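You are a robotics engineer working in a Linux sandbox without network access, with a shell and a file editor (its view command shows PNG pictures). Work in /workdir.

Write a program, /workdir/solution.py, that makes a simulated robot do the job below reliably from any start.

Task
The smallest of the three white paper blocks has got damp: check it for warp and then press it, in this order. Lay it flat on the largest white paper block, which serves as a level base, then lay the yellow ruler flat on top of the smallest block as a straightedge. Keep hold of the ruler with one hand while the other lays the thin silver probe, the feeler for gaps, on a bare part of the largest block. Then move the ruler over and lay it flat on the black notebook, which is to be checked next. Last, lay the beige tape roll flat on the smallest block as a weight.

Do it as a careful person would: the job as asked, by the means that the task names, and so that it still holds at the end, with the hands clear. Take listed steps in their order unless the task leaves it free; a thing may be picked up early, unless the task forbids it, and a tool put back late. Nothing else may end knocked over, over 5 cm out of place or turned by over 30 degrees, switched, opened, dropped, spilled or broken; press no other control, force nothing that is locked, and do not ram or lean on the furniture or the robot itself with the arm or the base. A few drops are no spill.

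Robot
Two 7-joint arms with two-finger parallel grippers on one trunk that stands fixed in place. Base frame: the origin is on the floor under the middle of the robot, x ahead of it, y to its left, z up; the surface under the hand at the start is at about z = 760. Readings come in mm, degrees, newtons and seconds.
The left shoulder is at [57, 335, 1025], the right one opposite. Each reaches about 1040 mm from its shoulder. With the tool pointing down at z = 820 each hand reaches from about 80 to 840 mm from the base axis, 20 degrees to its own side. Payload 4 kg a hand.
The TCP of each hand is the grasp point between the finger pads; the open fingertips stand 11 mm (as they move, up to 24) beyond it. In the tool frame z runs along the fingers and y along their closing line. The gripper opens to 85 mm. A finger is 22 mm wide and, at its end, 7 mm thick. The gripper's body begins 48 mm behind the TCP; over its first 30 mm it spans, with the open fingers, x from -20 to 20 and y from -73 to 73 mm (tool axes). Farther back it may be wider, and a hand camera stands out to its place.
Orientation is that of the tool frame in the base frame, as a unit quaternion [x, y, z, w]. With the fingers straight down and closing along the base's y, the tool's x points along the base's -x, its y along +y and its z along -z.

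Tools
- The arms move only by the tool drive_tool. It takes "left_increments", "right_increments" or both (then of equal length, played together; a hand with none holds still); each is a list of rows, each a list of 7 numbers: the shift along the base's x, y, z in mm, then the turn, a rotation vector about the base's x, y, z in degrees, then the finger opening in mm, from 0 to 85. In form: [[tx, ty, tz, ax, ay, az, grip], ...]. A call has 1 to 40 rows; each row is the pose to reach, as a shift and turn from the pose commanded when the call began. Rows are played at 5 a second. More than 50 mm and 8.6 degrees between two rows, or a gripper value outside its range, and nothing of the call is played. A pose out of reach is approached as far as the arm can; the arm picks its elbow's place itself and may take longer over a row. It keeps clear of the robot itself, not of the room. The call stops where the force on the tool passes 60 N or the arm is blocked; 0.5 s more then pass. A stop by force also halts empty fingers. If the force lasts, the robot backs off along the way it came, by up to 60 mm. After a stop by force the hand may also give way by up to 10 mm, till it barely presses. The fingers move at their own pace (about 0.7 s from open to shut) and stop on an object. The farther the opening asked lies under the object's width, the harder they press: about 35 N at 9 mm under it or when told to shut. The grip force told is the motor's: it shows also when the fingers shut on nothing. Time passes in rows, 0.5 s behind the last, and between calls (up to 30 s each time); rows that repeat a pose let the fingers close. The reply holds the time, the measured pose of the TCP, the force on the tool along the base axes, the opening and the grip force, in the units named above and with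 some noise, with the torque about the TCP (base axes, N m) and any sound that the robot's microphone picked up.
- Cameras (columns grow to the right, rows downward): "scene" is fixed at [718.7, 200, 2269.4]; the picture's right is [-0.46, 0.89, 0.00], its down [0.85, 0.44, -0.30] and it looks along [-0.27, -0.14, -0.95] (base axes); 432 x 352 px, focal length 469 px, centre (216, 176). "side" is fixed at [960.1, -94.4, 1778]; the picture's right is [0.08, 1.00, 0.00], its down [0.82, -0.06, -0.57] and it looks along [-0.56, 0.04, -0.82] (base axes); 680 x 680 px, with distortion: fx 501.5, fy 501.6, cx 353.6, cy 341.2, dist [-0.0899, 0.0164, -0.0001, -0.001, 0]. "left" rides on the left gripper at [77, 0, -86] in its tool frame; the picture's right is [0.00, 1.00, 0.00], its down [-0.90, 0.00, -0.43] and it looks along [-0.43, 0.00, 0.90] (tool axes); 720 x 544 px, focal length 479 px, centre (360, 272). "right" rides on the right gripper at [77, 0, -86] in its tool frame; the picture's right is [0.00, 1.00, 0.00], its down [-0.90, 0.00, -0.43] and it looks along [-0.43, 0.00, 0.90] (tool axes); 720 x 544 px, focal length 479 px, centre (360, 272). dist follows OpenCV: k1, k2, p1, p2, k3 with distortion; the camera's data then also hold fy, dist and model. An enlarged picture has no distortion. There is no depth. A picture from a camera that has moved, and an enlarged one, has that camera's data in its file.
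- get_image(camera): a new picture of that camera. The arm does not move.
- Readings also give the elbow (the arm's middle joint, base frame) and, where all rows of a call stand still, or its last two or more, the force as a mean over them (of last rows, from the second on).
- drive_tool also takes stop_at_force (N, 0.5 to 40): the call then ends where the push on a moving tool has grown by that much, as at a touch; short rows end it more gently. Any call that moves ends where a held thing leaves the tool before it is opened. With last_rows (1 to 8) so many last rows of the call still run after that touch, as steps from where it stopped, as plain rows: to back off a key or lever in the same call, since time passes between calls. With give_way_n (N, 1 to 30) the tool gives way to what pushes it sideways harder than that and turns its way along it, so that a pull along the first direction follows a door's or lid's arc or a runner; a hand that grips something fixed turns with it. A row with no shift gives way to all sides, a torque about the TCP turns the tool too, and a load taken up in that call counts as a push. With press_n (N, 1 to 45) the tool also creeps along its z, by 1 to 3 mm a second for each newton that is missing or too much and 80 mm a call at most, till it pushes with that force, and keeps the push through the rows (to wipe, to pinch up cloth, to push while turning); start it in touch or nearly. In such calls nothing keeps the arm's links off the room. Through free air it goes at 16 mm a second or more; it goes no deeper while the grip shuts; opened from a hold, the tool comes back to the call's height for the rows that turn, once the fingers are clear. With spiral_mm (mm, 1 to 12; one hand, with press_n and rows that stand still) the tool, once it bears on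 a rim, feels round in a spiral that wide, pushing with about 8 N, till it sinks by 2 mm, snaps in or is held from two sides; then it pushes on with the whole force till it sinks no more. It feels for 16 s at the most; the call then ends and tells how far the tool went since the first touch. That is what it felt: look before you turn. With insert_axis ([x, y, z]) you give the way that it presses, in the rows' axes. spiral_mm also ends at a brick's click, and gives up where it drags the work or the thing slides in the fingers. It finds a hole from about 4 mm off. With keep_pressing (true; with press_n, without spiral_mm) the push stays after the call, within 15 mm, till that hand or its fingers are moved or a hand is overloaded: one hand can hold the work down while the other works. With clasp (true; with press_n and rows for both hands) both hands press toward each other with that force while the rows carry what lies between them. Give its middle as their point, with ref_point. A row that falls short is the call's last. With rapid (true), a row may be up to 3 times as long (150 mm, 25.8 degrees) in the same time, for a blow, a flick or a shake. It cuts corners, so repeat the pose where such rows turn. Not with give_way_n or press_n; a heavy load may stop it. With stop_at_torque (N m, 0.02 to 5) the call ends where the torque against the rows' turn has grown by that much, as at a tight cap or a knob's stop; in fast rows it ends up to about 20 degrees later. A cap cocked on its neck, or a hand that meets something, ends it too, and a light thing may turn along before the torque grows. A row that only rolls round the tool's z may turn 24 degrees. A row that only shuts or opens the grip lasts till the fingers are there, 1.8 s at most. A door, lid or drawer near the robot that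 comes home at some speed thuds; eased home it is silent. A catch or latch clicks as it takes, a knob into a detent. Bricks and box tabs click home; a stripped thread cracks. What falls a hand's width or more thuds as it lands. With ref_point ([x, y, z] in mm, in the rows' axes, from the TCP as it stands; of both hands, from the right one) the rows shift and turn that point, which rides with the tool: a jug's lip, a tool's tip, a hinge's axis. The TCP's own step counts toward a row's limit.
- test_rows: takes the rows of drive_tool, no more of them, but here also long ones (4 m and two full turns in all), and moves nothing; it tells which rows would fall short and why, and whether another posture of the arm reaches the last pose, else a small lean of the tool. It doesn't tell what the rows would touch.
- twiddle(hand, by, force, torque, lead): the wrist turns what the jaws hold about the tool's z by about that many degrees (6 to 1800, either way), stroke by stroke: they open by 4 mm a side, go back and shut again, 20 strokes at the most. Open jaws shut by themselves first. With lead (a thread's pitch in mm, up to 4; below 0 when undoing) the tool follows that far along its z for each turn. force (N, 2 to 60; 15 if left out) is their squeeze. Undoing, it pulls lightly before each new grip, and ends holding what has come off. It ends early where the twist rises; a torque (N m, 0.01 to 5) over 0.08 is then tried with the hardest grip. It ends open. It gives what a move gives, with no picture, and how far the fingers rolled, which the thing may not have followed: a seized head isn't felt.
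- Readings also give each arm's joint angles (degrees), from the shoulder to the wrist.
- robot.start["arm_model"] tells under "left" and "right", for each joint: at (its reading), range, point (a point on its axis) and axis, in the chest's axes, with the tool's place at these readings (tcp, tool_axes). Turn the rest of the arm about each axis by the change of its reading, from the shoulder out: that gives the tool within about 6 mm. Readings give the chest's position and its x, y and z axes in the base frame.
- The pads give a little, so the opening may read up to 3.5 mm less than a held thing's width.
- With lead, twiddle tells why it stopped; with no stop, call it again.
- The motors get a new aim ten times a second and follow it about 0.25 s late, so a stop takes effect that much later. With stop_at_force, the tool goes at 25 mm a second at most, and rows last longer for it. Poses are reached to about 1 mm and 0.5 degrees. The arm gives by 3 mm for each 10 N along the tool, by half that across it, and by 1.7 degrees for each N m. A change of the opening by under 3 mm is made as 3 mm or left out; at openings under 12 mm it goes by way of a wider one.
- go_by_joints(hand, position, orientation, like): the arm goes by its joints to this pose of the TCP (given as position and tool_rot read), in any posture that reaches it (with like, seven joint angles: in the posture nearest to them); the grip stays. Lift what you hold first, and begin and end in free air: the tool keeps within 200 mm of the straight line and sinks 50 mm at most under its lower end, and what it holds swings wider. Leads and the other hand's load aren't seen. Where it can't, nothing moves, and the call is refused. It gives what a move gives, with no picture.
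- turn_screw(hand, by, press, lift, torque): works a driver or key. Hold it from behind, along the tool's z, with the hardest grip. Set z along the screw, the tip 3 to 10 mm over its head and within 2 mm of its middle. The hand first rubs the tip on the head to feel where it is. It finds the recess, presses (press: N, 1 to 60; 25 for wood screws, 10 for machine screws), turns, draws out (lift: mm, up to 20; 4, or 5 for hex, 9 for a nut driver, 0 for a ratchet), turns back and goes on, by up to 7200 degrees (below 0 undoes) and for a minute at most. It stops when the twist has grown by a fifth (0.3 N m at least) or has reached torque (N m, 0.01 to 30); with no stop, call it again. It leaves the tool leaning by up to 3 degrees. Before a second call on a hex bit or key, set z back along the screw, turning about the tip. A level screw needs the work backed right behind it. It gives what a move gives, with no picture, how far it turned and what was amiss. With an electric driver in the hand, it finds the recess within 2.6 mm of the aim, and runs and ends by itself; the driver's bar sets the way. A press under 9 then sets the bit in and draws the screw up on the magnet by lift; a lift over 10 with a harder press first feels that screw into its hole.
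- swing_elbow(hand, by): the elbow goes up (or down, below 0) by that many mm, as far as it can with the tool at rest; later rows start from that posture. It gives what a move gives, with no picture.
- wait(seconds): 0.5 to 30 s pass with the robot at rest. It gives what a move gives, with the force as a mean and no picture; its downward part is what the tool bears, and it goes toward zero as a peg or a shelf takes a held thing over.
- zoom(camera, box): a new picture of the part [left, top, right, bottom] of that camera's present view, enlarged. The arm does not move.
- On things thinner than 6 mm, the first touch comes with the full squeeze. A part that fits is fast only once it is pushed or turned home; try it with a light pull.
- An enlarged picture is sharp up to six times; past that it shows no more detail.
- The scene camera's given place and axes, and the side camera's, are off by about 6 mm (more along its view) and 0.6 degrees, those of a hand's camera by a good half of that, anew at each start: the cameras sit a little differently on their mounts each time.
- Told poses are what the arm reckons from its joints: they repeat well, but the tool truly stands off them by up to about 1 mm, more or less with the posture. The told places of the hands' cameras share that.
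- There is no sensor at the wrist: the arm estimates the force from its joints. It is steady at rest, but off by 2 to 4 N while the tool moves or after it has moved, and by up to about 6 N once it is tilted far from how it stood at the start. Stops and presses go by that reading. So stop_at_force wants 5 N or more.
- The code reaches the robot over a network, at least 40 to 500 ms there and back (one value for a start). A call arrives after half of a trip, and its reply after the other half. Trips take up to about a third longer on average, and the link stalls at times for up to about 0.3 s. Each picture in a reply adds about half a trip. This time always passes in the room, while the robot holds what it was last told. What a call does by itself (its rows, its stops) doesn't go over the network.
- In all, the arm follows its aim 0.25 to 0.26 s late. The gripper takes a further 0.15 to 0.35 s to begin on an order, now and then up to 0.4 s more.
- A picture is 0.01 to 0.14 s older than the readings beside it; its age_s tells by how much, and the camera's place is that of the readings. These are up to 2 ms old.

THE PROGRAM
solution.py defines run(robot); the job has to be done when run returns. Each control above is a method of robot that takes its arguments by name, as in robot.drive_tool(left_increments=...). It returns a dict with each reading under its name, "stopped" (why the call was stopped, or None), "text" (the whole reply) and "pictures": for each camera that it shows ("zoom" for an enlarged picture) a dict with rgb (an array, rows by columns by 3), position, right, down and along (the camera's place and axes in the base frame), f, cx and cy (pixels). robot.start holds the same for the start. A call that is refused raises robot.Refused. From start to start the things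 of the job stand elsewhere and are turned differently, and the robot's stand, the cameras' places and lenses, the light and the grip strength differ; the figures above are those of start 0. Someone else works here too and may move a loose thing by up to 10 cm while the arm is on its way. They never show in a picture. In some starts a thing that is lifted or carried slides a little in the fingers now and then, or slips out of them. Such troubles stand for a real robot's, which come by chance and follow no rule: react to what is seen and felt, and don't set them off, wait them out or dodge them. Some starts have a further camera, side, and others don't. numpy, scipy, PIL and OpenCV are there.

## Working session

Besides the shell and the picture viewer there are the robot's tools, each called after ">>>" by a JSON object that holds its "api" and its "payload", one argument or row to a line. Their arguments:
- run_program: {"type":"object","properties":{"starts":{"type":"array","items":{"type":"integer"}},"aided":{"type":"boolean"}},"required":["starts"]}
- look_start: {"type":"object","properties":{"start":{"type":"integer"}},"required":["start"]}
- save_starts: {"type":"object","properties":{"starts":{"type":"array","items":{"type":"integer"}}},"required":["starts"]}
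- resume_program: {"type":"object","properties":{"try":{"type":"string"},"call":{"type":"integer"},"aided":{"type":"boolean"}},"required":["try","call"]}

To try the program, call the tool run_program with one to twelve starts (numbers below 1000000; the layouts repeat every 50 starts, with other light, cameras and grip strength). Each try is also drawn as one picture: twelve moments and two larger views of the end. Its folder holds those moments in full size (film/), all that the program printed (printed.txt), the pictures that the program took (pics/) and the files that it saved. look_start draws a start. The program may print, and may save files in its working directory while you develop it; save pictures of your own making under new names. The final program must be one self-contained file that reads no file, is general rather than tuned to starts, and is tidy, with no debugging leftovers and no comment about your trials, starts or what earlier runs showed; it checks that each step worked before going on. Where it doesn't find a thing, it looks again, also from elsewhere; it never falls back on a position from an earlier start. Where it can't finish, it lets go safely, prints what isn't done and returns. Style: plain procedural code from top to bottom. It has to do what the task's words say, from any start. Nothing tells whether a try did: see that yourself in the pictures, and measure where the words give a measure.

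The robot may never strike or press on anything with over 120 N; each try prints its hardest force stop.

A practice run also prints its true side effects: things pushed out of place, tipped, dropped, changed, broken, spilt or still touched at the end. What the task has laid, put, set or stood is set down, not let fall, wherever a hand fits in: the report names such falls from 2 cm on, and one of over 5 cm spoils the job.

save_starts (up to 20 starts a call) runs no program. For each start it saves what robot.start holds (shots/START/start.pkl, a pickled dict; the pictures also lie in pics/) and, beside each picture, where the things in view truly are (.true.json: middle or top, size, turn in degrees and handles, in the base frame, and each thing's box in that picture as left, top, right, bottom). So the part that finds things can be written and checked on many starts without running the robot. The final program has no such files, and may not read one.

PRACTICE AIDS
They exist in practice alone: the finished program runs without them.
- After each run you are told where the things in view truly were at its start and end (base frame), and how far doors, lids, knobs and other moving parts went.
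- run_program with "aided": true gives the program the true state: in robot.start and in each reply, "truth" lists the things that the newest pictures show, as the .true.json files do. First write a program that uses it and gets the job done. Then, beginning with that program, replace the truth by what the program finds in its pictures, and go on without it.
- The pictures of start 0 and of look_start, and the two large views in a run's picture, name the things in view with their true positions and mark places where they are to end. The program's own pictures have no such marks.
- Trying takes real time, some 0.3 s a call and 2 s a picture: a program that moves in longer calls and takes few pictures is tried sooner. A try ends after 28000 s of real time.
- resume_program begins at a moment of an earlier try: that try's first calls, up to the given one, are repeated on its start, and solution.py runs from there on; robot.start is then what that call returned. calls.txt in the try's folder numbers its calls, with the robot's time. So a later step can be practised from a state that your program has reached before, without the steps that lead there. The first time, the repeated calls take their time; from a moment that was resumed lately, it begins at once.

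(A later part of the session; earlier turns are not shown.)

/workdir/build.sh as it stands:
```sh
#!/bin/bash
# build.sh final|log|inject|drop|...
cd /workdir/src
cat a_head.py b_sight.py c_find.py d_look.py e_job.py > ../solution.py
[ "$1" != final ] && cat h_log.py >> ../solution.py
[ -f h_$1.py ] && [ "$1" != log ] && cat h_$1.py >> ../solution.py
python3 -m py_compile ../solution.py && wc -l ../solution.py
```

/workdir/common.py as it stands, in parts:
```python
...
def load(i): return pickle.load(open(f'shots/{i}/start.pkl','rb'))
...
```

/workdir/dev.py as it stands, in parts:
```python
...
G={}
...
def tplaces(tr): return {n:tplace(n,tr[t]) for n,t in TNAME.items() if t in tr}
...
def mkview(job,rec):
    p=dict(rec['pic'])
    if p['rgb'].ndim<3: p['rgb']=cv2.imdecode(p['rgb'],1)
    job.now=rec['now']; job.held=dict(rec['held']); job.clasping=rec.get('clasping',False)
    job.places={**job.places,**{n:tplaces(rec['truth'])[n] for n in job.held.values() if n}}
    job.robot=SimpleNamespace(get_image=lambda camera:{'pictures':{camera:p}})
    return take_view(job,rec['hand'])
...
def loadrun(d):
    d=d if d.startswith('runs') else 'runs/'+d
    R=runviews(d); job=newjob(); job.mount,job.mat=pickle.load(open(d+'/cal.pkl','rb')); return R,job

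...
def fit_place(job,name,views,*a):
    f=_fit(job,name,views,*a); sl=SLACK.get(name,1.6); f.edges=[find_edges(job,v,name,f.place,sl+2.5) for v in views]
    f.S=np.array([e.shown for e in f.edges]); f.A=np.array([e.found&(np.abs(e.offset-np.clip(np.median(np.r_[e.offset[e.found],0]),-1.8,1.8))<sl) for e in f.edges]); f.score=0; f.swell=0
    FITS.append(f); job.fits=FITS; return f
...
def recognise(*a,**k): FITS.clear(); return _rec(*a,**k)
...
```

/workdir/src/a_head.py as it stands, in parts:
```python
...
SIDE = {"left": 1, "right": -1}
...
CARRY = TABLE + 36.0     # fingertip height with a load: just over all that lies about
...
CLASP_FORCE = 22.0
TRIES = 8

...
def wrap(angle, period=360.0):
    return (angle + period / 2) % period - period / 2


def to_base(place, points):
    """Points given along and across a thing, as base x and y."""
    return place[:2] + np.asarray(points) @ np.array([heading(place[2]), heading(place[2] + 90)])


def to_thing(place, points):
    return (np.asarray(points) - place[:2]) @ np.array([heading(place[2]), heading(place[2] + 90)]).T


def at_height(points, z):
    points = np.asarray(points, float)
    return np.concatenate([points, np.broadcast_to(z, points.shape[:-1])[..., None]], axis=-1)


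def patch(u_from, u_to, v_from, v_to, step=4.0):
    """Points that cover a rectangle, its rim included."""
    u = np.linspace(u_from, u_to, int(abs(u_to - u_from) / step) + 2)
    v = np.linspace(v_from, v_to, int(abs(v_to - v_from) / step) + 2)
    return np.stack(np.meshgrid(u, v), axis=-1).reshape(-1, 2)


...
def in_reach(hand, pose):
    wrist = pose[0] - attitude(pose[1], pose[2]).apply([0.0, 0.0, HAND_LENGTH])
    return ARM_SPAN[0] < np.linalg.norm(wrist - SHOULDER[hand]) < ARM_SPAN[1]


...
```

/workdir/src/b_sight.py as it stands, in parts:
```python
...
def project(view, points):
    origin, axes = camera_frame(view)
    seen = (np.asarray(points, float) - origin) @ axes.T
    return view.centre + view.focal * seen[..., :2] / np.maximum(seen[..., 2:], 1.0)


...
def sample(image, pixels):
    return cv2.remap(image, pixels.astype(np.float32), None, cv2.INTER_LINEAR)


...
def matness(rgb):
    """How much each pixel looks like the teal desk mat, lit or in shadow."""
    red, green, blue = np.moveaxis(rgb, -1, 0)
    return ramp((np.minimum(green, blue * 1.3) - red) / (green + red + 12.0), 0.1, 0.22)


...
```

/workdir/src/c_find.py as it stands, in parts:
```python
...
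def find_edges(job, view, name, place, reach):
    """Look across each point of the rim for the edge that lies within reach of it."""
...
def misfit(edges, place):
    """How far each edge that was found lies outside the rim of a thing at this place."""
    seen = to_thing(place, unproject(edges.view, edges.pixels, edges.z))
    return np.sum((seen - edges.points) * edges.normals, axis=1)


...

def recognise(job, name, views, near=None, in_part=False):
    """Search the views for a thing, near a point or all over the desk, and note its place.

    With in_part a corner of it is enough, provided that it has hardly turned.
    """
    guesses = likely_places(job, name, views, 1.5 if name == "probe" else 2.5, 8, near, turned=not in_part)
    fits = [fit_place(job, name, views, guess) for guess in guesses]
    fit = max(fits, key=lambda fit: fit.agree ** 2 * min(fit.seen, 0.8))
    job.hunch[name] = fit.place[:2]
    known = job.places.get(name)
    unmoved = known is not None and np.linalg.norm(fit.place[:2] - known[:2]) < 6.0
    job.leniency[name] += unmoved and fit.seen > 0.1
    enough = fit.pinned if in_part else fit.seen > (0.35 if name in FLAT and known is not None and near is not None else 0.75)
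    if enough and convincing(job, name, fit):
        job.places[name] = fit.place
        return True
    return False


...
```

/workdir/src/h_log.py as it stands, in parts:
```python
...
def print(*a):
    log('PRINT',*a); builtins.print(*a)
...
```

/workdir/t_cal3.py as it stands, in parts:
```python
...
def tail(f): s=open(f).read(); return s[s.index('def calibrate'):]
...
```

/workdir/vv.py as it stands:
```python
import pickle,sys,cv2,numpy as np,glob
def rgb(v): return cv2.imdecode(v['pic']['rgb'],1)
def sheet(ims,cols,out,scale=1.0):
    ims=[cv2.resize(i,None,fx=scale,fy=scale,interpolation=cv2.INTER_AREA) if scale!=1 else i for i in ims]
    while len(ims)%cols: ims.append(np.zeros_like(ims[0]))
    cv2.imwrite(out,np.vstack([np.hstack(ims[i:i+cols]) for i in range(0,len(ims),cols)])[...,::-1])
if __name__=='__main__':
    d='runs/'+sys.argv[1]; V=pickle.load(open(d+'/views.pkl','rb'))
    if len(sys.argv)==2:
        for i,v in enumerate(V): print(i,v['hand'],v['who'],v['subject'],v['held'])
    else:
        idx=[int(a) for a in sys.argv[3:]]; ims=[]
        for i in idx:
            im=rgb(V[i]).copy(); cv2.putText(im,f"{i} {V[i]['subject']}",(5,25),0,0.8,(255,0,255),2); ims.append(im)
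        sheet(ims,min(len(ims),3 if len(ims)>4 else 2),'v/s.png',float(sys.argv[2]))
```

View /workdir/v/s.png

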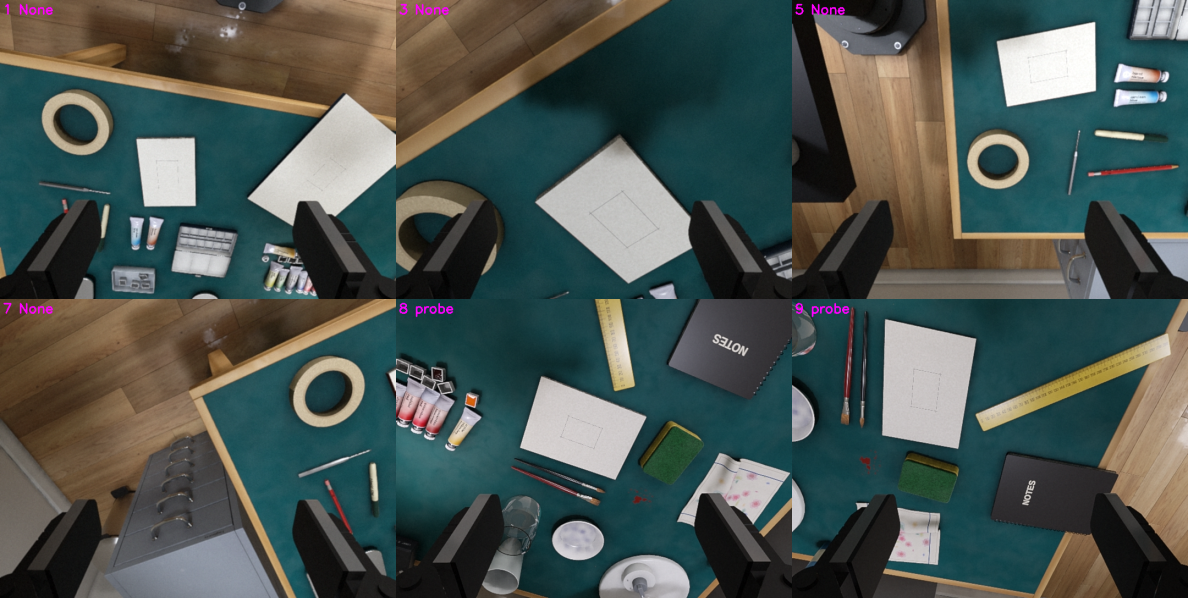

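```bash
cd /workdir && cat dev.py; cat t_cand.py; cat t_survey.py | head -40; ls runs/*/views.pkl | wc -l
```

```text
import pickle,glob,os,numpy as np,cv2,time
from types import SimpleNamespace
G={}
exec(''.join(open('src/'+f).read() for f in ('a_head.py','b_sight.py','c_find.py')),G)
globals().update({k:v for k,v in G.items() if not k.startswith('__')})
TNAME={'large block':'large paper block','small block':'postcard block','notebook':'notebook','ruler':'ruler','probe':'stirring probe','tape':'masking tape'}
def tplace(name,t):
    yaw=t['yaw']+(90 if name=='notebook' else 0); c=np.array(t['centre'][:2],float)
    if name=='probe': c=c-22*heading(yaw)
    return np.array([*c,yaw,t['centre'][2]-{'large block':5,'small block':5,'notebook':6,'ruler':1.4,'probe':3.4,'tape':12.4}[name]])
def tplaces(tr): return {n:tplace(n,tr[t]) for n,t in TNAME.items() if t in tr}
def newjob(): return SimpleNamespace(places={},hunch={},leniency=dict.fromkeys(SIZE,0),mount={h:np.zeros(6) for h in SIDE},held=dict.fromkeys(SIDE),clasping=False,snags=[],clutter=np.ones(grid(MAP_BOX,1.0).shape[:2],np.uint8),mat=None)
def mkview(job,rec):
    p=dict(rec['pic'])
    if p['rgb'].ndim<3: p['rgb']=cv2.imdecode(p['rgb'],1)
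    job.now=rec['now']; job.held=dict(rec['held']); job.clasping=rec.get('clasping',False)
    job.places={**job.places,**{n:tplaces(rec['truth'])[n] for n in job.held.values() if n}}
    job.robot=SimpleNamespace(get_image=lambda camera:{'pictures':{camera:p}})
    return take_view(job,rec['hand'])
def shot(i):
    from common import load,truth
    s=load(i); return [dict(hand=h,pic=s['pictures'][h],now=s,held=dict.fromkeys(SIDE),truth=truth(i)) for h in SIDE]
def runviews(d): return pickle.load(open(d+'/views.pkl','rb'))
def draw(view,name,fit,k,size=360,like=True):
    """crop round a fit: picture with rim marks, and the likeness"""
    e=fit.edges[k]; pts,nr=rim(name); P=project(view,at_height(to_base(fit.place,pts),fit.place[3]+outline_height(name)))
    lo=np.clip(P.min(0)-25,0,[719,543]); hi=np.clip(P.max(0)+25,0,[720,544]); c=(lo+hi)/2; h=max((hi-lo).max()/2,30); s=size/(2*h)
    M=np.array([[s,0,size/2-s*c[0]],[0,s,size/2-s*c[1]]])
    im=cv2.warpAffine(view.rgb,M,(size,size)).astype(np.uint8); L=cv2.warpAffine(view.likeness[name.split()[-1]],M,(size,size)); L=cv2.cvtColor(cv2.normalize(L,None,0,255,cv2.NORM_MINMAX).astype(np.uint8),cv2.COLOR_GRAY2RGB)
    for p,n,sh,a in zip(P,project(view,at_height(to_base(fit.place,pts+nr*3*h/150*(view.origin[2]-760)/450),fit.place[3]+outline_height(name))),fit.S[k],fit.A[k]):
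        q=(M@[*n,1]).astype(int).tolist(); cv2.circle(im,q,1,(0,255,0) if a>0.5 else (255,0,0) if sh else (0,0,255),-1)
    return np.hstack([im,L]) if like else im
def grid_out(ims,cols,out='v/s.png'):
    ims=list(ims)
    while len(ims)%cols: ims.append(np.zeros_like(ims[0]))
    cv2.imwrite(out,np.vstack([np.hstack(ims[i:i+cols]) for i in range(0,len(ims),cols)])[...,::-1])
def loadrun(d):
    d=d if d.startswith('runs') else 'runs/'+d
    R=runviews(d); job=newjob(); job.mount,job.mat=pickle.load(open(d+'/cal.pkl','rb')); return R,job

_fit=G['fit_place']; FITS=[]
def fit_place(job,name,views,*a):
    f=_fit(job,name,views,*a); sl=SLACK.get(name,1.6); f.edges=[find_edges(job,v,name,f.place,sl+2.5) for v in views]
    f.S=np.array([e.shown for e in f.edges]); f.A=np.array([e.found&(np.abs(e.offset-np.clip(np.median(np.r_[e.offset[e.found],0]),-1.8,1.8))<sl) for e in f.edges]); f.score=0; f.swell=0
    FITS.append(f); job.fits=FITS; return f
G['fit_place']=fit_place
_rec=G['recognise']; _con=G['confirm']
def recognise(*a,**k): FITS.clear(); return _rec(*a,**k)
def confirm(*a,**k): FITS.clear(); return _con(*a,**k)
import sys,pickle
from dev import *
d='runs/'+sys.argv[1]; R,job=loadrun(d); C=pickle.load(open(d+'/calls.pkl','rb')); c=C[int(sys.argv[2])]
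job.places={k:v.copy() for k,v in c['before'].items()}; V=[mkview(job,R[k]) for k in c['views']]; job.places={k:v.copy() for k,v in c['before'].items()}
print(recognise(job,c['name'],V,*c['args'],**c['kw']),np.round(tplaces(c['truth'])[c['name']],1))
for f in FITS: print(np.round(f.place,1),f'{f.seen:.2f} {f.agree:.2f} {f.worst:.2f}',f.pinned)
import sys
from dev import *
from multiprocessing import Pool
cv2.setNumThreads(1)
def err(n,p,t):
    e=p-t; e[2]=0 if n=='tape' else wrap(e[2],360 if n=='probe' else 180); return np.round(e[:3],1).tolist()
def one(d):
    R=runviews(d); job=newjob(); job.mount,job.mat=pickle.load(open(d+'/cal.pkl','rb')); ns=sum(1 for r in R[:8] if r['who'][-1]=='survey'); V=[mkview(job,r) for r in R[:ns]]
    T=tplaces(R[ns-1]['truth']); out=[]; t1=time.process_time()
    for n in sys.argv[2:] or SIZE:
        ok=recognise(job,n,V)
        good=[f for f in job.fits if np.linalg.norm((f.place-T[n])[:2])<8 and abs(err(n,f.place,T[n])[2])<5]; bad=[f for f in job.fits if not any(f is g for g in good)]
        fm=lambda f:f"s{f.seen:.2f} a{f.agree:.2f} c{f.score:.2f}"
        out.append((n,f"{d[5:]:12s}{n:12s}{ok!s:6s}{fm(good[0]) if good else 'MISSED'} w{good[0].swell if good else 0:.1f} {err(n,job.places[n],T[n]) if ok else ''} | rival {fm(max(bad,key=lambda f:f.agree*min(f.seen,.8)))} | {fm(max(bad,key=lambda f:f.score))} {time.process_time()-t1:.1f}s")); t1=time.process_time()
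    return out
if __name__=='__main__':
    with Pool(2) as p: O=sum(p.map(one,sorted(glob.glob('runs/'+sys.argv[1]))),[])
    for n in SIZE:
        for m,o in O:
            if m==n: print(o)
71
```

```bash
cd /workdir && ls runs/*/cal.pkl | wc -l && cat > t_probe.py <<'E'
import sys
from dev import *
from multiprocessing import Pool
cv2.setNumThreads(1)
def feats(job,V,f):
    pts=at_height(to_base(f.place,patch(-42,34,-1.5,1.5,step=2.0)),f.place[3]+5.0)
    side=at_height(to_base(f.place,np.vstack([patch(-42,34,9,11,step=2.0),patch(-42,34,-11,-9,step=2.0)])),f.place[3])
    out=[]
    for v in V:
        px=project(v,pts)[None]; ok=sample(v.clear,px)[0]>0.99
        if ok.mean()<0.5: continue
        c=sample(v.rgb,px)[0][ok]; sat=(c.max(1)-c.min(1))/(c.max(1)+12)
        out.append((np.median(c.min(1)),np.median(sat),np.mean(matness(c)),np.mean(matness(sample(v.rgb,project(v,side)[None])[0]))))
    return np.array(out).reshape(-1,4)
def one(d):
    R,job=loadrun(d); ns=sum(1 for r in R[:8] if r['who'][-1]=='survey'); V=[mkview(job,r) for r in R[:ns]]
    T=tplaces(R[ns-1]['truth']); job.places={n:T[n] for n in ('large block','small block','notebook','ruler') if n in T}
    ok=recognise(job,'probe',V); out=[]
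    for f in job.fits:
        e=f.place-T['probe']; good=np.linalg.norm(e[:2])<10 and abs(wrap(e[2]))<5; near=np.linalg.norm(to_thing(T['probe'],f.place[:2])*[0.15,1])<10
        out.append(dict(d=d,kind='true' if good else 'near' if near else 'false',place=f.place,seen=f.seen,agree=f.agree,worst=f.worst,ft=feats(job,V,f)))
    return out
if __name__=='__main__':
    ds=sorted(os.path.dirname(p) for p in glob.glob('runs/01[1-9]*/cal.pkl'))
    with Pool(2) as p: O=sum(p.map(one,ds),[])
    pickle.dump(O,open('v/probe.pkl','wb'))
E
export OMP_NUM_THREADS=1; time timeout 560 python3 t_probe.py
```

```text
71
real	2m37.826s
user	4m37.924s
sys	0m1.434s
```

```bash
cd /workdir && cat > t_probe2.py <<'E'
import pickle,numpy as np
O=pickle.load(open('v/probe.pkl','rb'))
ds=sorted({o['d'] for o in O}); print(len(ds))
T=[max([o for o in O if o['d']==d and o['kind']=='true'],key=lambda o:o['agree'],default=None) for d in ds]
print('missed',[d for d,t in zip(ds,T) if t is None]); T=[t for t in T if t]
P=lambda a:np.round(np.percentile(a,[0,5,25,50,75,95,100]),2)
for k in('seen','agree','worst'): print(k,P([t[k] for t in T]))
for i,n in enumerate(['dark','sat','mat','sidemat']): print(n,'mean',P([t['ft'][:,i].mean() for t in T]),'each',P(np.concatenate([t['ft'][:,i] for t in T])))
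F=sorted([o for o in O if o['kind']=='false' and o['agree']>0.7 and len(o['ft'])],key=lambda o:-o['agree']**2*min(o['seen'],.8))
print(len(F))
for o in F[:40]: print(o['d'][5:],np.round(o['place'][:3]),f"{o['seen']:.2f} {o['agree']:.2f} {o['worst']:.2f}",np.round(o['ft'].mean(0),2))
for o in O:
    if o['d'].endswith('019_start103'): print(o['kind'],np.round(o['place'][:3]),f"{o['seen']:.2f} {o['agree']:.2f} {o['worst']:.2f}",np.round(o['ft'].mean(0),2) if len(o['ft']) else '')
E
python3 t_probe2.py
```

```text
57
missed []
seen [0.57 1.   1.   1.   1.   1.   1.  ]
agree [0.79 0.89 0.97 0.97 0.98 0.99 0.99]
worst [0.   0.87 0.95 0.96 0.97 0.99 0.99]
dark mean [ 98.46 112.29 130.2  152.61 166.08 191.89 202.15] each [ 36.72  90.49 109.12 143.29 182.22 226.18 244.36]
sat mean [0.02 0.02 0.04 0.06 0.09 0.15 0.18] each [0.01 0.01 0.03 0.06 0.1  0.15 0.41]
mat mean [0.   0.   0.   0.   0.   0.02 0.23] each [0.   0.   0.   0.   0.   0.   0.69]
sidemat mean [0.88 0.92 0.99 1.   1.   1.   1.  ] each [0.63 0.94 1.   1.   1.   1.   1.  ]
101
011_start56 [819. 399. 266.] 0.84 0.94 0.91 [3.746e+01 3.600e-01 2.000e-02 1.000e+00]
018_start66 [ 750. -369.  186.] 0.88 0.92 0.90 [52.11  0.32  0.2   1.  ]
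019_start106 [818. 393. 266.] 0.86 0.89 0.89 [45.5   0.35  0.    1.  ]
019_start108 [842. 363.  90.] 0.79 0.88 0.86 [62.25  0.14  0.26  1.  ]
016_start66 [ 750. -369.  186.] 0.79 0.87 0.50 [51.27  0.31  0.19  1.  ]
019_start106 [816. 372.  85.] 0.77 0.88 0.00 [49.16  0.25  0.    1.  ]
015_start65 [743. 529. 270.] 0.71 0.91 0.00 [65.85  0.11  0.    0.99]
014_start60 [795. 543. 269.] 0.68 0.93 0.85 [1.171e+02 4.000e-02 0.000e+00 7.300e-01]
011_start56 [818. 378.  85.] 0.75 0.88 0.00 [42.8   0.28  0.    1.  ]
015_start69 [792. 386.  90.] 0.71 0.90 0.00 [57.66  0.18  0.14  1.  ]
016_start69 [792. 386.  90.] 0.71 0.90 0.00 [58.42  0.18  0.12  1.  ]
019_start108 [842. 390.  89.] 0.71 0.90 0.00 [79.28  0.12  0.17  1.  ]
019_start103 [843. 541. 269.] 0.59 0.99 0.97 [9.274e+01 8.000e-02 0.000e+00 7.700e-01]
019_start106 [815. 351.  87.] 0.89 0.84 0.00 [53.21  0.27  0.12  1.  ]
015_start65 [743. 551. 269.] 0.79 0.84 0.00 [7.413e+01 1.200e-01 1.000e-02 9.800e-01]
018_start76 [845. 421.  90.] 0.77 0.85 0.00 [61.33  0.07  0.09  1.  ]
011_start56 [816. 357.  84.] 0.93 0.83 0.00 [46.79  0.28  0.    1.  ]
017_start69 [791. 387.  90.] 0.71 0.87 0.00 [56.16  0.18  0.12  1.  ]
016_start73 [844. 414.  90.] 0.68 0.89 0.00 [42.99  0.13  0.24  1.  ]
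017_start73 [844. 411.  90.] 0.70 0.87 0.00 [42.8   0.14  0.25  1.  ]
018_start78 [843. 420.  90.] 0.66 0.89 0.00 [6.378e+01 7.000e-02 4.000e-02 1.000e+00]
019_start102 [745. 544. 269.] 0.70 0.86 0.00 [9.156e+01 4.000e-02 0.000e+00 9.400e-01]
019_start109 [816. 405.  85.] 0.64 0.89 0.00 [52.48  0.27  0.    1.  ]
017_start69 [815. 376.  85.] 0.98 0.79 0.00 [59.79  0.23  0.    1.  ]
015_start69 [815. 372.  85.] 1.00 0.77 0.00 [62.21  0.24  0.    1.  ]
011_start56 [793. 403. 271.] 0.59 0.90 0.86 [44.79  0.1   0.    1.  ]
018_start76 [845. 454. 268.] 0.79 0.77 0.62 [37.96  0.07  0.09  1.  ]
019_start106 [793. 383.  89.] 0.61 0.88 0.00 [65.72  0.14  0.2   1.  ]
015_start66 [ 750. -369.  187.] 0.55 0.92 0.87 [52.06  0.33  0.22  1.  ]
019_start107 [ 621. -426.    3.] 0.68 0.83 0.64 [5.288e+01 3.900e-01 1.000e-02 9.900e-01]
017_start61 [818. 405.  86.] 0.61 0.88 0.00 [51.05  0.34  0.12  1.  ]
011_start52 [742. 544. 270.] 0.71 0.80 0.00 [1.2511e+02 9.0000e-02 1.0000e-02 9.1000e-01]
011_start52 [741. 523. 270.] 0.62 0.85 0.00 [1.375e+02 8.000e-02 0.000e+00 9.100e-01]
015_start65 [743. 508. 270.] 0.57 0.88 0.00 [4.577e+01 1.300e-01 2.000e-02 1.000e+00]
018_start75 [ 799. -365.  188.] 1.00 0.74 0.46 [47.3   0.32  0.11  0.93]
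018_start76 [845. 401.  90.] 0.93 0.74 0.00 [51.81  0.11  0.23  1.  ]
011_start53 [844. 543. 269.] 0.64 0.82 0.00 [7.561e+01 7.000e-02 2.000e-02 8.000e-01]
016_start69 [792. 407.  89.] 0.66 0.81 0.00 [43.88  0.19  0.16  1.  ]
016_start73 [843. 451. 271.] 0.54 0.88 0.83 [37.6   0.07  0.    1.  ]
018_start77 [816. 410.  85.] 0.55 0.87 0.00 [61.34  0.3   0.    1.  ]
true [ 645. -377.   90.] 1.00 0.83 0.00 [1.2638e+02 7.0000e-02 1.0000e-02 1.0000e+00]
near [ 644. -333.  272.] 1.00 0.74 0.50 [109.57   0.13   0.12   1.  ]
false [843. 541. 269.] 0.59 0.99 0.97 [9.274e+01 8.000e-02 0.000e+00 7.700e-01]
near [ 645. -356.   90.] 1.00 0.60 0.00 [1.2944e+02 8.0000e-02 5.0000e-02 1.0000e+00]
false [ 802. -369.  188.] 0.96 0.58 0.22 [69.33  0.33  0.11  0.91]
false [842. 520. 269.] 0.43 0.82 0.00 [9.133e+01 7.000e-02 0.000e+00 8.200e-01]
false [843. 562. 268.] 0.71 0.69 0.00 [85.93  0.09  0.22  0.8 ]
near [ 645. -398.   90.] 1.00 0.61 0.00 [1.188e+02 8.000e-02 1.000e-01 1.000e+00]
```

```bash
cd /workdir && cat t_cal3.py; export OMP_NUM_THREADS=1; timeout 200 python3 t_cal3.py '019_*'
```

```text
import sys
from dev import *
from multiprocessing import Pool
cv2.setNumThreads(1)
def tail(f): s=open(f).read(); return s[s.index('def calibrate'):]
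SRC=[tail('old/c_find_15.py'),tail('src/c_find.py')]
def one(d):
    R,job=loadrun(d); ns=sum(1 for r in R[:8] if r['who'][-1]=='survey'); out=[]
    tests=[]
    for i,r in enumerate(R):
        T=tplaces(r['truth']); n=r['subject']
        if len(T)==6 and r['who'][-2]=='try_pinch' and abs(T[n][3]-760)<1 and len([t for t in tests if t[1]==n])<1 and np.linalg.norm(r['places'][n][:2]-T[n][:2])<8: tests.append((i,n,T))
    for src in SRC:
        exec(src,G); t0=time.process_time()
        job.places={}; job.mount={h:np.zeros(6) for h in SIDE}; V=[mkview(job,r) for r in R[:ns]]
        G['calibrate'](job,V); t0=time.process_time()-t0; E=[]; D=[]
        for v,r in zip(V,R):
            T=tplaces(r['truth'])
            for n in ('large block','small block','ruler'):
                if n in T:
                    job.places={}; f=fit_place(job,n,[v],T[n])
                    if f.seen>0.6 and f.pinned: D.append(np.linalg.norm(f.place[:2]-T[n][:2]))
        del V
        for i,m,T in tests:
            job.places={k:x.copy() for k,x in T.items()}; v=mkview(job,R[i]); job.places[m][3]=760; f=fit_place(job,m,[v],job.places[m]); e=to_thing(T[m],f.place[:2])
            E.append(np.linalg.norm(e)/1.4 if m=='tape' else abs(e[1])); FITS.clear()
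        out.append((E,D,t0))
    print(d,*[f'| close {np.round(E,1)} far max {max(D):.1f} {t:.1f}s' for E,D,t in out],flush=True)
    return out
with Pool(2,maxtasksperchild=1) as p: O=p.map(one,sorted(sum([glob.glob('runs/'+g) for g in sys.argv[1:]],[])),1)
for i in range(len(SRC)):
    for k in (0,1):
        E=np.concatenate([o[i][k] for o in O]); print(i,('close','far')[k],len(E),'rms',np.sqrt((E**2).mean()).round(2),'max',np.sort(E)[-4:].round(1))
runs/019_start101 | close [1.5 0.2 0.9] far max 2.1 3.8s | close [1.5 0.2 0.9] far max 2.1 3.7s
runs/019_start102 | close [0.5 0.1 0.4] far max 2.4 4.0s | close [0.7 0.2 0.1] far max 2.4 3.9s
runs/019_start103 | close [0.8 1.9 0.3] far max 2.8 3.8s | close [0.8 1.9 0.3] far max 2.8 3.8s
runs/019_start104 | close [1.  1.1 0.2] far max 2.6 3.8s | close [1.  1.  0.1] far max 2.5 3.9s
runs/019_start105 | close [0.4 0.4 0.8] far max 1.9 3.8s | close [0.5 0.4 0.8] far max 1.9 3.8s
runs/019_start106 | close [1.6 0.6 0.5] far max 1.7 3.9s | close [1.7 0.6 0.5] far max 1.7 3.9s
runs/019_start107 | close [1.1 0.8 0.3] far max 1.9 3.8s | close [1.  0.9 0.3] far max 1.9 3.9s
runs/019_start108 | close [0.4 2.  1.5] far max 6.0 3.6s | close [0.3 1.3 1.5] far max 5.6 3.8s
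runs/019_start109 | close [0.7 0.2 0.3] far max 2.1 3.6s | close [0.7 0.3 0.3] far max 2.1 3.4s
runs/019_start110 | close [1.  1.  0.5] far max 1.8 3.7s | close [1.  1.  0.4] far max 1.8 3.7s
0 close 30 rms 0.93 max [1.5 1.6 1.9 2. ]
0 far 81 rms 1.57 max [2.6 2.8 5.6 6. ]
1 close 30 rms 0.89 max [1.5 1.5 1.7 1.9]
1 far 81 rms 1.43 max [2.5 2.6 2.8 5.6]
```

```bash
cd /workdir && cat > t_cal4.py <<'E'
import sys
from dev import *
cv2.setNumThreads(1)
R,job=loadrun(sys.argv[1]); ns=8; cal={h:m.copy() for h,m in job.mount.items()}
job.places={}; job.mount={h:np.zeros(6) for h in SIDE}; V=[mkview(job,r) for r in R[:ns]]
for i,v in enumerate(V): v.i=i
T=tplaces(R[ns-1]['truth'])
for n in ("large block", "small block", "ruler", "tape"):
    p,parts=G['sightings'](job,n,V); print(n,np.round(p,1),np.round(T[n],1),[(e.view.i,int(e.found.sum())) for e in parts])
for h in SIDE: job.mount[h][:]=cal[h]
for v in V:
    for n in ('large block','small block','ruler','tape','notebook'):
        f=fit_place(job,n,[v],T[n])
        if f.seen>0.3: print(v.i,v.hand,n,np.round(f.place-T[n],1)[:3],f'{f.seen:.2f} {f.agree:.2f}')
# truth-based
E=[(T[n],find_edges(job,v,n,fit_place(job,n,[v],T[n]).place,3.0)) for v in V for n in ('large block','small block','ruler','tape')]
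def res(x):
    job.mount['left'][:],job.mount['right'][:]=x[:6],x[6:12]
    return np.concatenate([misfit(e,p) for p,e in E if e.found.sum()>10]+[x/np.tile([3,3,3,.3,.3,.3],2)])
x=least_squares(res,np.zeros(12),loss='soft_l1').x; print('cal',np.round(np.r_[cal['left'],cal['right']],1)); print('true',np.round(x,1))
E
export OMP_NUM_THREADS=1; timeout 200 python3 t_cal4.py 019_start108; timeout 100 python3 vv.py 019_start108 0.5 0 2 4 1 3 5 6 7
```

```text
large block [501.  -81.7  80.  760. ] [500. -77.  80. 760.] [(0, 137), (1, 161), (3, 84), (5, 86)]
small block [ 553.7 -317.    98.6  760. ] [ 542. -320.  -81.  760.] [(1, 75), (3, 41), (5, 98), (7, 96)]
ruler [609.7 316.   90.3 760. ] [610.  300.  -90.  759.6] [(0, 89), (2, 73), (4, 136), (6, 83)]
tape [ 513.3 -561.     0.   760. ] [ 509.  -547.   176.   759.6] [(5, 77), (7, 90)]
0 left large block [-0.7 -0.9 -0.4] 0.80 1.00
0 left ruler [ 0.4 -5.6 -0.3] 0.80 0.99
0 left notebook [ 2.4 -5.9 -0.4] 1.00 0.89
1 right large block [1.8 0.7 0. ] 0.92 1.00
1 right small block [ 1.4  0.4 -0.3] 0.77 0.99
2 left ruler [ 0.6 -1.9 -0.5] 0.59 1.00
2 left notebook [ 3.7 -0.9 -0.4] 0.53 0.76
3 right large block [ 1.9  0.3 -0. ] 0.47 1.00
3 right small block [ 2.1  0.5 -0.3] 0.40 1.00
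4 left ruler [ 0.4  1.8 -0.5] 1.00 0.98
4 left notebook [-0.2  4.1 -0.4] 1.00 1.00
5 right large block [1.8 0.4 0. ] 0.50 1.00
5 right small block [ 1.8  0.7 -0.2] 1.00 1.00
5 right tape [ 2.  -0.3  0. ] 1.00 0.85
6 left ruler [ 0.8 -1.2 -0.3] 0.61 1.00
6 left notebook [-1.6  0.5 -0.2] 0.68 0.98
7 right small block [ 1.3  0.2 -0.2] 0.96 1.00
7 right tape [ 2.6 -0.1  0. ] 1.00 0.98
cal [-3.7  0.6  5.3  0.1  0.4  0.4 -0.2 -8.2 -0.6  0.2 -0.2 -0.1]
true [-4.5 -1.6 -0.6 -0.   0.8  0.1 -2.  -9.7  0.5  0.1 -0.1 -0.1]
```

View /workdir/v/s.png

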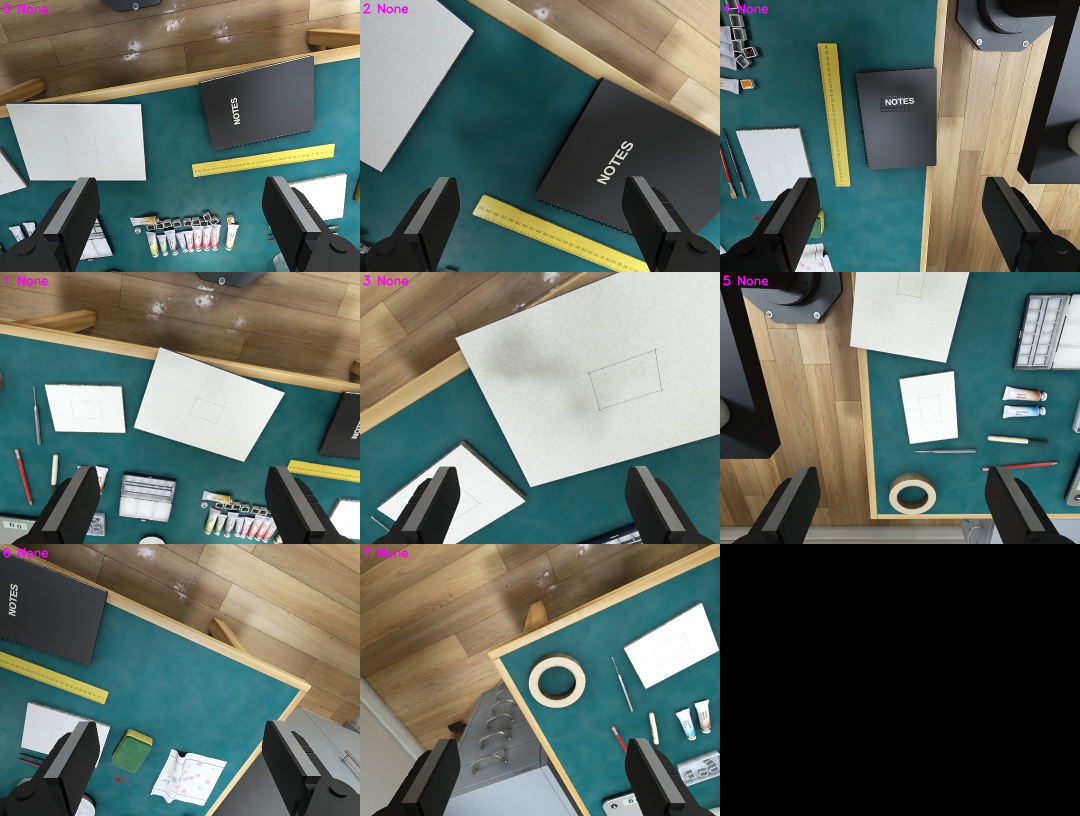

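```bash
cd /workdir && cp src/c_find.py old/c_find_19.py && python3 - <<'E'
s=open('t_cal3.py').read()
s=s.replace("SRC=[tail('old/c_find_15.py'),tail('src/c_find.py')]","""A=tail('src/c_find.py')
SRC=[A,A.replace('"ruler", "tape")','"ruler", "tape", "notebook")'),A.replace('"ruler", "tape")','"ruler", "tape", "notebook")').replace('[1.5, 1.5, 1.5, 0.15, 0.15, 0.15]','[2.0, 2.0, 2.0, 0.25, 0.25, 0.25]'),A.replace('[1.5, 1.5, 1.5, 0.15, 0.15, 0.15]','[2.0, 2.0, 2.0, 0.25, 0.25, 0.25]')]""")
s=s.replace("""print(d,*[f'| close {np.round(E,1)} far max {max(D):.1f} {t:.1f}s' for E,D,t in out],flush=True)""","""print(d[5:],*[f'| {max(E or [0]):.1f} {max(D):.1f}' for E,D,t in out],flush=True)""")
open('t_cal5.py','w').write(s)
E
export OMP_NUM_THREADS=1; time timeout 570 python3 t_cal5.py '019_*' '018_*' '015_*'
```

```text
015_start59 | 0.0 3.2 | 0.0 3.6 | 0.0 3.5 | 0.0 3.3
015_start65 | 1.6 3.3 | 1.8 3.2 | 2.0 3.2 | 1.7 3.3
015_start67 | 1.8 1.9 | 1.8 1.7 | 1.8 1.7 | 1.8 1.8
015_start66 | 0.6 1.6 | 0.4 1.4 | 0.3 1.3 | 0.6 1.6
015_start68 | 1.5 1.6 | 1.4 1.6 | 1.6 1.6 | 1.6 1.6
015_start69 | 1.0 1.7 | 1.3 1.7 | 1.3 1.8 | 1.2 1.8
015_start70 | 2.5 2.0 | 2.7 2.1 | 2.7 2.1 | 2.5 2.0
015_start71 | 1.3 2.0 | 1.1 1.7 | 1.2 1.7 | 1.4 2.0
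018_start100 | 1.8 1.8 | 2.1 2.0 | 2.0 2.0 | 1.8 1.8
018_start66 | 0.4 2.9 | 0.4 1.7 | 0.6 1.8 | 0.4 1.7
018_start68 | 1.3 2.9 | 1.1 2.8 | 1.3 2.8 | 1.5 3.0
018_start75 | 1.5 3.3 | 1.8 3.2 | 1.9 3.2 | 1.4 3.3
018_start76 | 1.6 1.9 | 1.8 2.0 | 1.8 2.0 | 1.7 1.9
018_start77 | 0.5 1.3 | 0.5 1.5 | 0.6 1.5 | 0.6 1.3
018_start78 | 1.5 1.9 | 1.6 1.9 | 1.6 1.9 | 1.6 1.9
018_start79 | 1.4 2.6 | 2.4 1.7 | 2.6 1.9 | 1.5 2.9
019_start101 | 1.5 2.1 | 1.4 2.1 | 1.5 2.1 | 1.6 2.1
019_start102 | 0.7 2.4 | 0.6 2.4 | 0.6 2.4 | 0.8 2.4
019_start103 | 1.9 2.8 | 2.2 3.2 | 2.3 3.2 | 1.9 2.8
019_start104 | 1.0 2.5 | 1.1 2.4 | 1.1 2.3 | 1.0 2.5
019_start105 | 0.8 1.9 | 0.8 1.9 | 0.8 1.9 | 0.9 1.9
019_start106 | 1.7 1.7 | 1.7 1.7 | 1.9 1.7 | 1.8 1.7
019_start107 | 1.0 1.9 | 1.8 1.9 | 2.1 1.7 | 1.0 2.0
019_start108 | 1.5 5.6 | 3.0 2.8 | 3.0 2.8 | 2.8 6.3
019_start109 | 0.7 2.1 | 0.8 1.1 | 0.7 1.1 | 0.6 2.1
019_start110 | 1.0 1.8 | 1.1 1.9 | 1.2 1.9 | 1.1 1.8
0 close 73 rms 0.96 max [1.8 1.8 1.9 2.5]
0 far 211 rms 1.47 max [3.3 3.3 3.3 5.6]
1 close 73 rms 1.12 max [2.2 2.4 2.7 3. ]
1 far 212 rms 1.46 max [3.2 3.2 3.2 3.6]
2 close 73 rms 1.17 max [2.3 2.6 2.7 3. ]
2 far 212 rms 1.47 max [3.2 3.2 3.2 3.5]
3 close 73 rms 1.04 max [1.8 1.9 2.5 2.8]
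3 far 211 rms 1.49 max [3.3 3.3 3.3 6.3]
real	4m13.590s
user	8m13.936s
sys	0m2.175s
```

```bash
cd /workdir && python3 - <<'E'
p='src/c_find.py'; s=open(p).read()
s=s.replace('''def recognise(job, name, views, near=None, in_part=False):''','''def could_be_probe(views, place):
    """Whether a streak is light and colourless, unlike a pencil or a brush, and lies where the right hand works."""
    handle = at_height(to_base(place, patch(-42.0, 34.0, -1.5, 1.5, step=2.0)), place[3] + 5.0)[None]
    colours = np.vstack([sample(view.rgb, project(view, handle))[sample(view.clear, project(view, handle)) > 0.99]
                         for view in views])
    if not len(colours) or not in_reach("right", (at_height(place[:2], CARRY), 0.0, 0.0)):
        return False
    darkest, brightest = colours.min(axis=1), colours.max(axis=1)
    return np.median(darkest) > 60.0 and np.median((brightest - darkest) / (brightest + 12.0)) < 0.24


def recognise(job, name, views, near=None, in_part=False):''')
s=s.replace('''    fits = [fit_place(job, name, views, guess) for guess in guesses]
    fit = max(fits, key''','''    fits = [fit_place(job, name, views, guess) for guess in guesses]
    for fit in fits:
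        if name == "probe" and not could_be_probe(views, fit.place):
            fit.agree /= 4.0
    fit = max(fits, key''')
open(p,'w').write(s)
E
cat > t_probe3.py <<'E'
import sys
from dev import *
from multiprocessing import Pool
cv2.setNumThreads(1)
def one(d):
    R,job=loadrun(d); C=pickle.load(open(d+'/calls.pkl','rb')); out=[]
    for c in C:
        if c['name']!='probe' or len(c['views'])>4: continue
        T=tplaces(c['truth'])
        if 'probe' not in T: continue
        job.places={k:v.copy() for k,v in c['before'].items()}; V=[mkview(job,R[k]) for k in c['views']]; job.places={k:v.copy() for k,v in c['before'].items()}
        f=fit_place(job,'probe',V,T['probe']); FITS.clear()
        if f.seen<0.75 or f.agree<0.6: continue
        h=at_height(to_base(f.place,patch(-42.,34.,-1.5,1.5,step=2.)),f.place[3]+5)[None]
        col=np.vstack([sample(v.rgb,project(v,h))[sample(v.clear,project(v,h))>0.99] for v in V])
        out.append((d,c['fn'],R[c['views'][0]]['who'][-1],f.place[3],np.median(col.min(1)),np.median(np.ptp(col,axis=1)/(col.max(1)+12)),could_be_probe(V,f.place)))
    return out
if __name__=='__main__':
    ds=sorted(os.path.dirname(p) for p in glob.glob('runs/01[1-9]*/cal.pkl'))
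    with Pool(2) as p: O=sum(p.map(one,ds),[])
    P=lambda a:np.round(np.percentile(a,[0,2,5,25,50,75,95,98,100]),2)
    for w in {o[2] for o in O}:
        for hi in (0,1):
            S=[o for o in O if o[2]==w and (o[3]>761)==hi]
            if S: print(w,hi,len(S),P([o[4] for o in S]),P([o[5] for o in S]),sum(not o[6] for o in S))
    print([o for o in O if not o[6]])
E
export OMP_NUM_THREADS=1; time timeout 500 python3 t_probe3.py
```

```text
still_there 0 40 [ 33.82  35.99  43.69  66.07  79.17  91.77 121.8  129.09 132.94] [0.02 0.02 0.03 0.05 0.07 0.11 0.19 0.19 0.19] 4
still_there 1 3 [80.04 80.35 80.8  83.8  87.56 93.06 97.46 98.12 98.56] [0.03 0.03 0.03 0.04 0.04 0.08 0.12 0.13 0.13] 0
locate 1 47 [ 71.32  71.88  72.66  87.58 106.62 171.69 206.5  212.92 215.6 ] [0.01 0.01 0.01 0.02 0.05 0.09 0.15 0.15 0.17] 0
find 0 10 [ 79.18  79.68  80.42 103.3  188.78 220.98 225.32 225.7  225.95] [0.01 0.01 0.02 0.02 0.05 0.06 0.14 0.14 0.14] 0
find 1 20 [ 83.9   84.5   85.41 102.71 171.03 186.08 220.04 220.41 220.66] [0.02 0.02 0.02 0.03 0.07 0.08 0.08 0.08 0.08] 0
[('runs/015_start70', 'confirm', 'still_there', np.float64(760.0), np.float32(36.602097), np.float32(0.19063796), np.False_), ('runs/016_start70', 'confirm', 'still_there', np.float64(760.0), np.float32(33.821342), np.float32(0.19344027), np.False_), ('runs/016_start72', 'confirm', 'still_there', np.float64(760.0), np.float32(44.060165), np.float32(0.054997623), np.False_), ('runs/019_start101', 'confirm', 'still_there', np.float64(760.0), np.float32(58.134857), np.float32(0.09344357), np.False_)]
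real	0m23.788s
user	0m45.193s
sys	0m1.068s
```

```bash
cd /workdir && sed -n 153,245p runs/019_start101/log.txt | grep -v "^    view" | cut -c1-175
```

```text
    82 t175.2 lay_on |l [445.8, 98.9, 819.2] y-13 F[-2.1, 1.5, -3.0] g33.9 j121 
        >> ruler [447.0, 99.0, 797.0] 167.0 tilt 0
    83 t176.9 lay_on |l [442.5, 186.7, 818.5] y19 F[0.5, -0.1, -2.0] g22.3 j102 stopped in row 5 (left hand): the held thing left the tool
        >> ruler [445.0, 166.0, 774.0] 174.0 tilt 19
PRINT The ruler is not in the left hand.
  -> lay_on False
pick_up left ruler
find left ruler
    84 t179.3 find |l [390.5, 196.9, 1103.7] y-11 F[-2.5, 0.0, -2.1] g85.3 j147 
   recognise ruler True [441.1, 166.5, 174.6, 772.0] ERR [-3.9, 0.5, 0.6, -0.6] cpu 0.7 seen 0.96 agree 0.99 worst 0.77 pin 0 at [441.0, 166.0, 175.0, 772.0]
slide_free left ruler
    86 t184.6 slide_free |l [441.3, 166.3, 848.7] y84 F[-1.5, 1.1, -0.9] g0.0 j48 
   confirm ruler True [441.2, 168.0, 173.5, 770.0] ERR [-3.8, 2.0, -0.5, -2.6] cpu 0.1 seen 0.65 agree 0.89 worst 0.83 pin 0 at [441.0, 168.0, 173.0, 770.0]
    88 t188.6 touch_down |l [441.5, 166.8, 813.5] y84 F[-2.9, 0.2, -1.8] g0.0 j46 
    89 t190.7 touch_down |l [441.8, 166.1, 803.0] y84 F[-1.5, 1.2, 0.0] g0.0 j45 stopped in row 6 (left hand): touch
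    90 t192.1 touch_down |l [441.9, 166.1, 802.9] y84 F[-1.8, 0.1, -0.9] g0.0 j45 stopped in row 3 (left hand): touch
    91 t195.2 slide_free |l [444.7, 188.8, 795.5] y84 F[-0.8, -1.0, 5.0] g0.0 j47 
        >> ruler [448.0, 181.0, 770.0] 175.0 tilt 12
    92 t196.9 slide_free |l [443.9, 189.9, 846.7] y84 F[-2.7, -0.1, -2.3] g0.0 j51 
        >> ruler [448.0, 183.0, 769.0] 174.0 tilt 12
  -> slide_free True
find left ruler
    93 t200.7 find |l [392.5, 200.0, 1103.5] y-10 F[-1.4, -0.4, -2.5] g84.7 j148 
   recognise ruler True [445.0, 183.2, 174.3, 767.5] ERR [-3.0, 0.2, 0.3, -0.1] cpu 0.7 seen 0.96 agree 0.99 worst 0.92 pin 1 at [445.0, 183.0, 174.0, 768.0]
slide_free left ruler
    95 t205.9 slide_free |l [444.1, 183.1, 848.6] y84 F[-2.3, -1.2, -2.3] g0.0 j51 
   confirm ruler True [445.0, 182.8, 173.5, 767.5] ERR [-3.0, -0.2, -0.5, -0.1] cpu 0.1 seen 0.66 agree 1.00 worst 0.99 pin 0 at [445.0, 183.0, 174.0, 768.0]
    97 t209.9 touch_down |l [444.8, 183.1, 812.9] y84 F[-1.7, 0.0, -1.8] g0.0 j48 
    98 t212.4 touch_down |l [444.5, 182.9, 796.5] y84 F[-2.2, -0.1, -0.4] g0.0 j47 stopped in row 8 (left hand): touch
        >> ruler [448.0, 183.0, 771.0] 174.0 tilt 3
    99 t214.0 touch_down |l [444.2, 182.5, 796.5] y84 F[-1.2, -0.4, 0.5] g0.0 j46 stopped in row 3 (left hand): touch
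        >> ruler [448.0, 183.0, 771.0] 174.0 tilt 1
    100 t217.7 slide_free |l [448.7, 217.5, 786.4] y84 F[-0.1, -3.4, 7.2] g0.0 j50 
        >> ruler [453.0, 208.0, 761.0] 173.0 tilt 0
    101 t219.6 slide_free |l [447.2, 219.3, 844.8] y84 F[-1.3, -0.2, -2.6] g0.0 j55 
        >> ruler [451.0, 210.0, 761.0] 173.0 tilt 0
  -> slide_free True
find left ruler
    102 t223.1 find |l [397.3, 224.7, 1104.8] y-7 F[-1.0, -1.4, -2.0] g85.3 j150 
   recognise ruler True [450.4, 209.9, 172.9, 760.0] ERR [-0.6, -0.1, -0.1, 0.4] cpu 0.7 seen 0.96 agree 0.84 worst 0.77 pin 1 at [450.0, 210.0, 173.0, 760.0]
   grip ruler mid [-0.  -1.5] turn 0.0 open 42.0 free 2.0
try_pinch left ruler
    104 t226.6 try_pinch |l [450.2, 210.9, 845.9] y-7 F[-1.8, 0.8, -1.0] g42.0 j130 
   confirm ruler True [450.2, 210.6, 172.9, 760.0] ERR [-0.8, 0.6, -0.1, 0.4] cpu 0.0 seen 0.65 agree 0.96 worst 0.50 pin 0 at [450.0, 211.0, 173.0, 760.0]
    106 t228.6 try_pinch |l [450.5, 212.6, 818.2] y-7 F[-2.3, -0.8, -2.6] g42.0 j128 
    107 t232.4 touch_down |l [450.8, 212.0, 782.4] y-7 F[-1.9, 0.7, 0.2] g42.0 j124 stopped in row 15 (left hand): touch
   confirm ruler True [450.2, 210.8, 173.0, 760.0] ERR [-0.8, 0.8, 0.0, 0.4] cpu 0.0 seen 0.16 agree 1.00 worst 1.00 pin 0 at [450.0, 211.0, 173.0, 760.0]
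    109 t234.1 shut_on |l [450.8, 212.0, 782.3] y-7 F[-3.1, 1.2, 3.6] g42.0 j124 
    110 t235.8 set_grip |l [451.1, 211.0, 783.2] y-7 F[-2.6, -1.3, 4.8] g33.9 j124 
    111 t237.8 try_pinch |l [450.6, 212.8, 815.9] y-7 F[-0.7, -1.8, -4.0] g33.9 j128 
        >> ruler [451.0, 213.0, 794.0] 173.0 tilt 0
  -> try_pinch True
lay_on left notebook
    112 t239.7 lay_on |l [444.8, 287.0, 816.4] y33 F[-2.2, -1.3, -2.5] g22.0 j104 stopped in row 7 (left hand): the held thing left the tool
        >> ruler [447.0, 266.0, 761.0] -158.0 tilt 0
PRINT The ruler is not in the left hand.
  -> lay_on False
pick_up left ruler
find left ruler
    113 t242.1 find |l [391.9, 284.7, 1103.5] y3 F[-0.8, 1.5, -2.3] g84.7 j156 
   recognise ruler True [446.8, 265.5, 22.1, 760.0] ERR [-0.2, -0.5, 0.1, 0.4] cpu 0.7 seen 0.98 agree 0.92 worst 0.92 pin 1 at [447.0, 266.0, 22.0, 760.0]
   grip ruler mid [-24.   -1.5] turn 0.0 open 42.0 free 4.4
try_pinch left ruler
    115 t245.8 try_pinch |l [424.4, 254.2, 846.8] y22 F[-1.6, -0.6, -0.6] g42.0 j112 
   confirm ruler True [446.6, 265.9, 22.2, 760.0] ERR [-0.4, -0.1, 0.2, 0.4] cpu 0.0 seen 0.60 agree 0.97 worst 0.96 pin 0 at [447.0, 266.0, 22.0, 760.0]
    117 t247.8 try_pinch |l [425.4, 255.5, 818.1] y22 F[-0.7, -1.0, -1.0] g42.0 j108 
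    118 t251.7 touch_down |l [425.3, 256.0, 781.9] y22 F[-1.1, -0.1, -0.1] g42.0 j104 stopped in row 15 (left hand): touch
   confirm ruler True [446.7, 265.8, 22.2, 760.0] ERR [-0.3, -0.2, 0.2, 0.4] cpu 0.0 seen 0.18 agree 1.00 worst 1.00 pin 0 at [447.0, 266.0, 22.0, 760.0]
    120 t253.4 shut_on |l [425.4, 256.0, 781.8] y22 F[-3.7, 0.6, 4.3] g42.0 j104 
    121 t255.3 set_grip |l [426.3, 255.1, 783.1] y22 F[-2.9, -0.3, 6.4] g33.9 j104 
        >> ruler [448.0, 264.0, 761.0] -158.0 tilt 0
    122 t257.3 try_pinch |l [425.9, 255.5, 816.1] y22 F[-3.3, 1.6, -3.4] g33.9 j108 
        >> ruler [448.0, 265.0, 794.0] -158.0 tilt 0
  -> try_pinch True
lay_on left notebook
    123 t260.4 lay_on |l [439.5, 387.4, 818.8] y98 F[-0.8, 0.9, -3.7] g33.9 j70 
        >> ruler [436.0, 411.0, 797.0] -82.0 tilt 0
   confirm notebook True [436.6, 409.6, 98.4, 760.0] ERR [-2.4, -1.4, -0.6, 0.0] cpu 0.1 seen 0.30 agree 1.00 worst 1.00 pin 0 at [437.0, 410.0, 98.0, 760.0]
    125 t262.2 lay_on |l [439.8, 387.2, 819.6] y99 F[-1.9, 0.3, -3.1] g33.9 j69 
    126 t265.1 touch_down |l [440.1, 386.8, 796.3] y99 F[0.0, -2.1, 1.4] g33.9 j67 stopped in row 10 (left hand): touch
        >> ruler [437.0, 410.0, 775.0] -81.0 tilt 0
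```

```bash
cd /workdir && sed -i 's/^TRIES = 8/TRIES = 12/' src/a_head.py && ./build.sh log
```

```text
1413 ../solution.py
```

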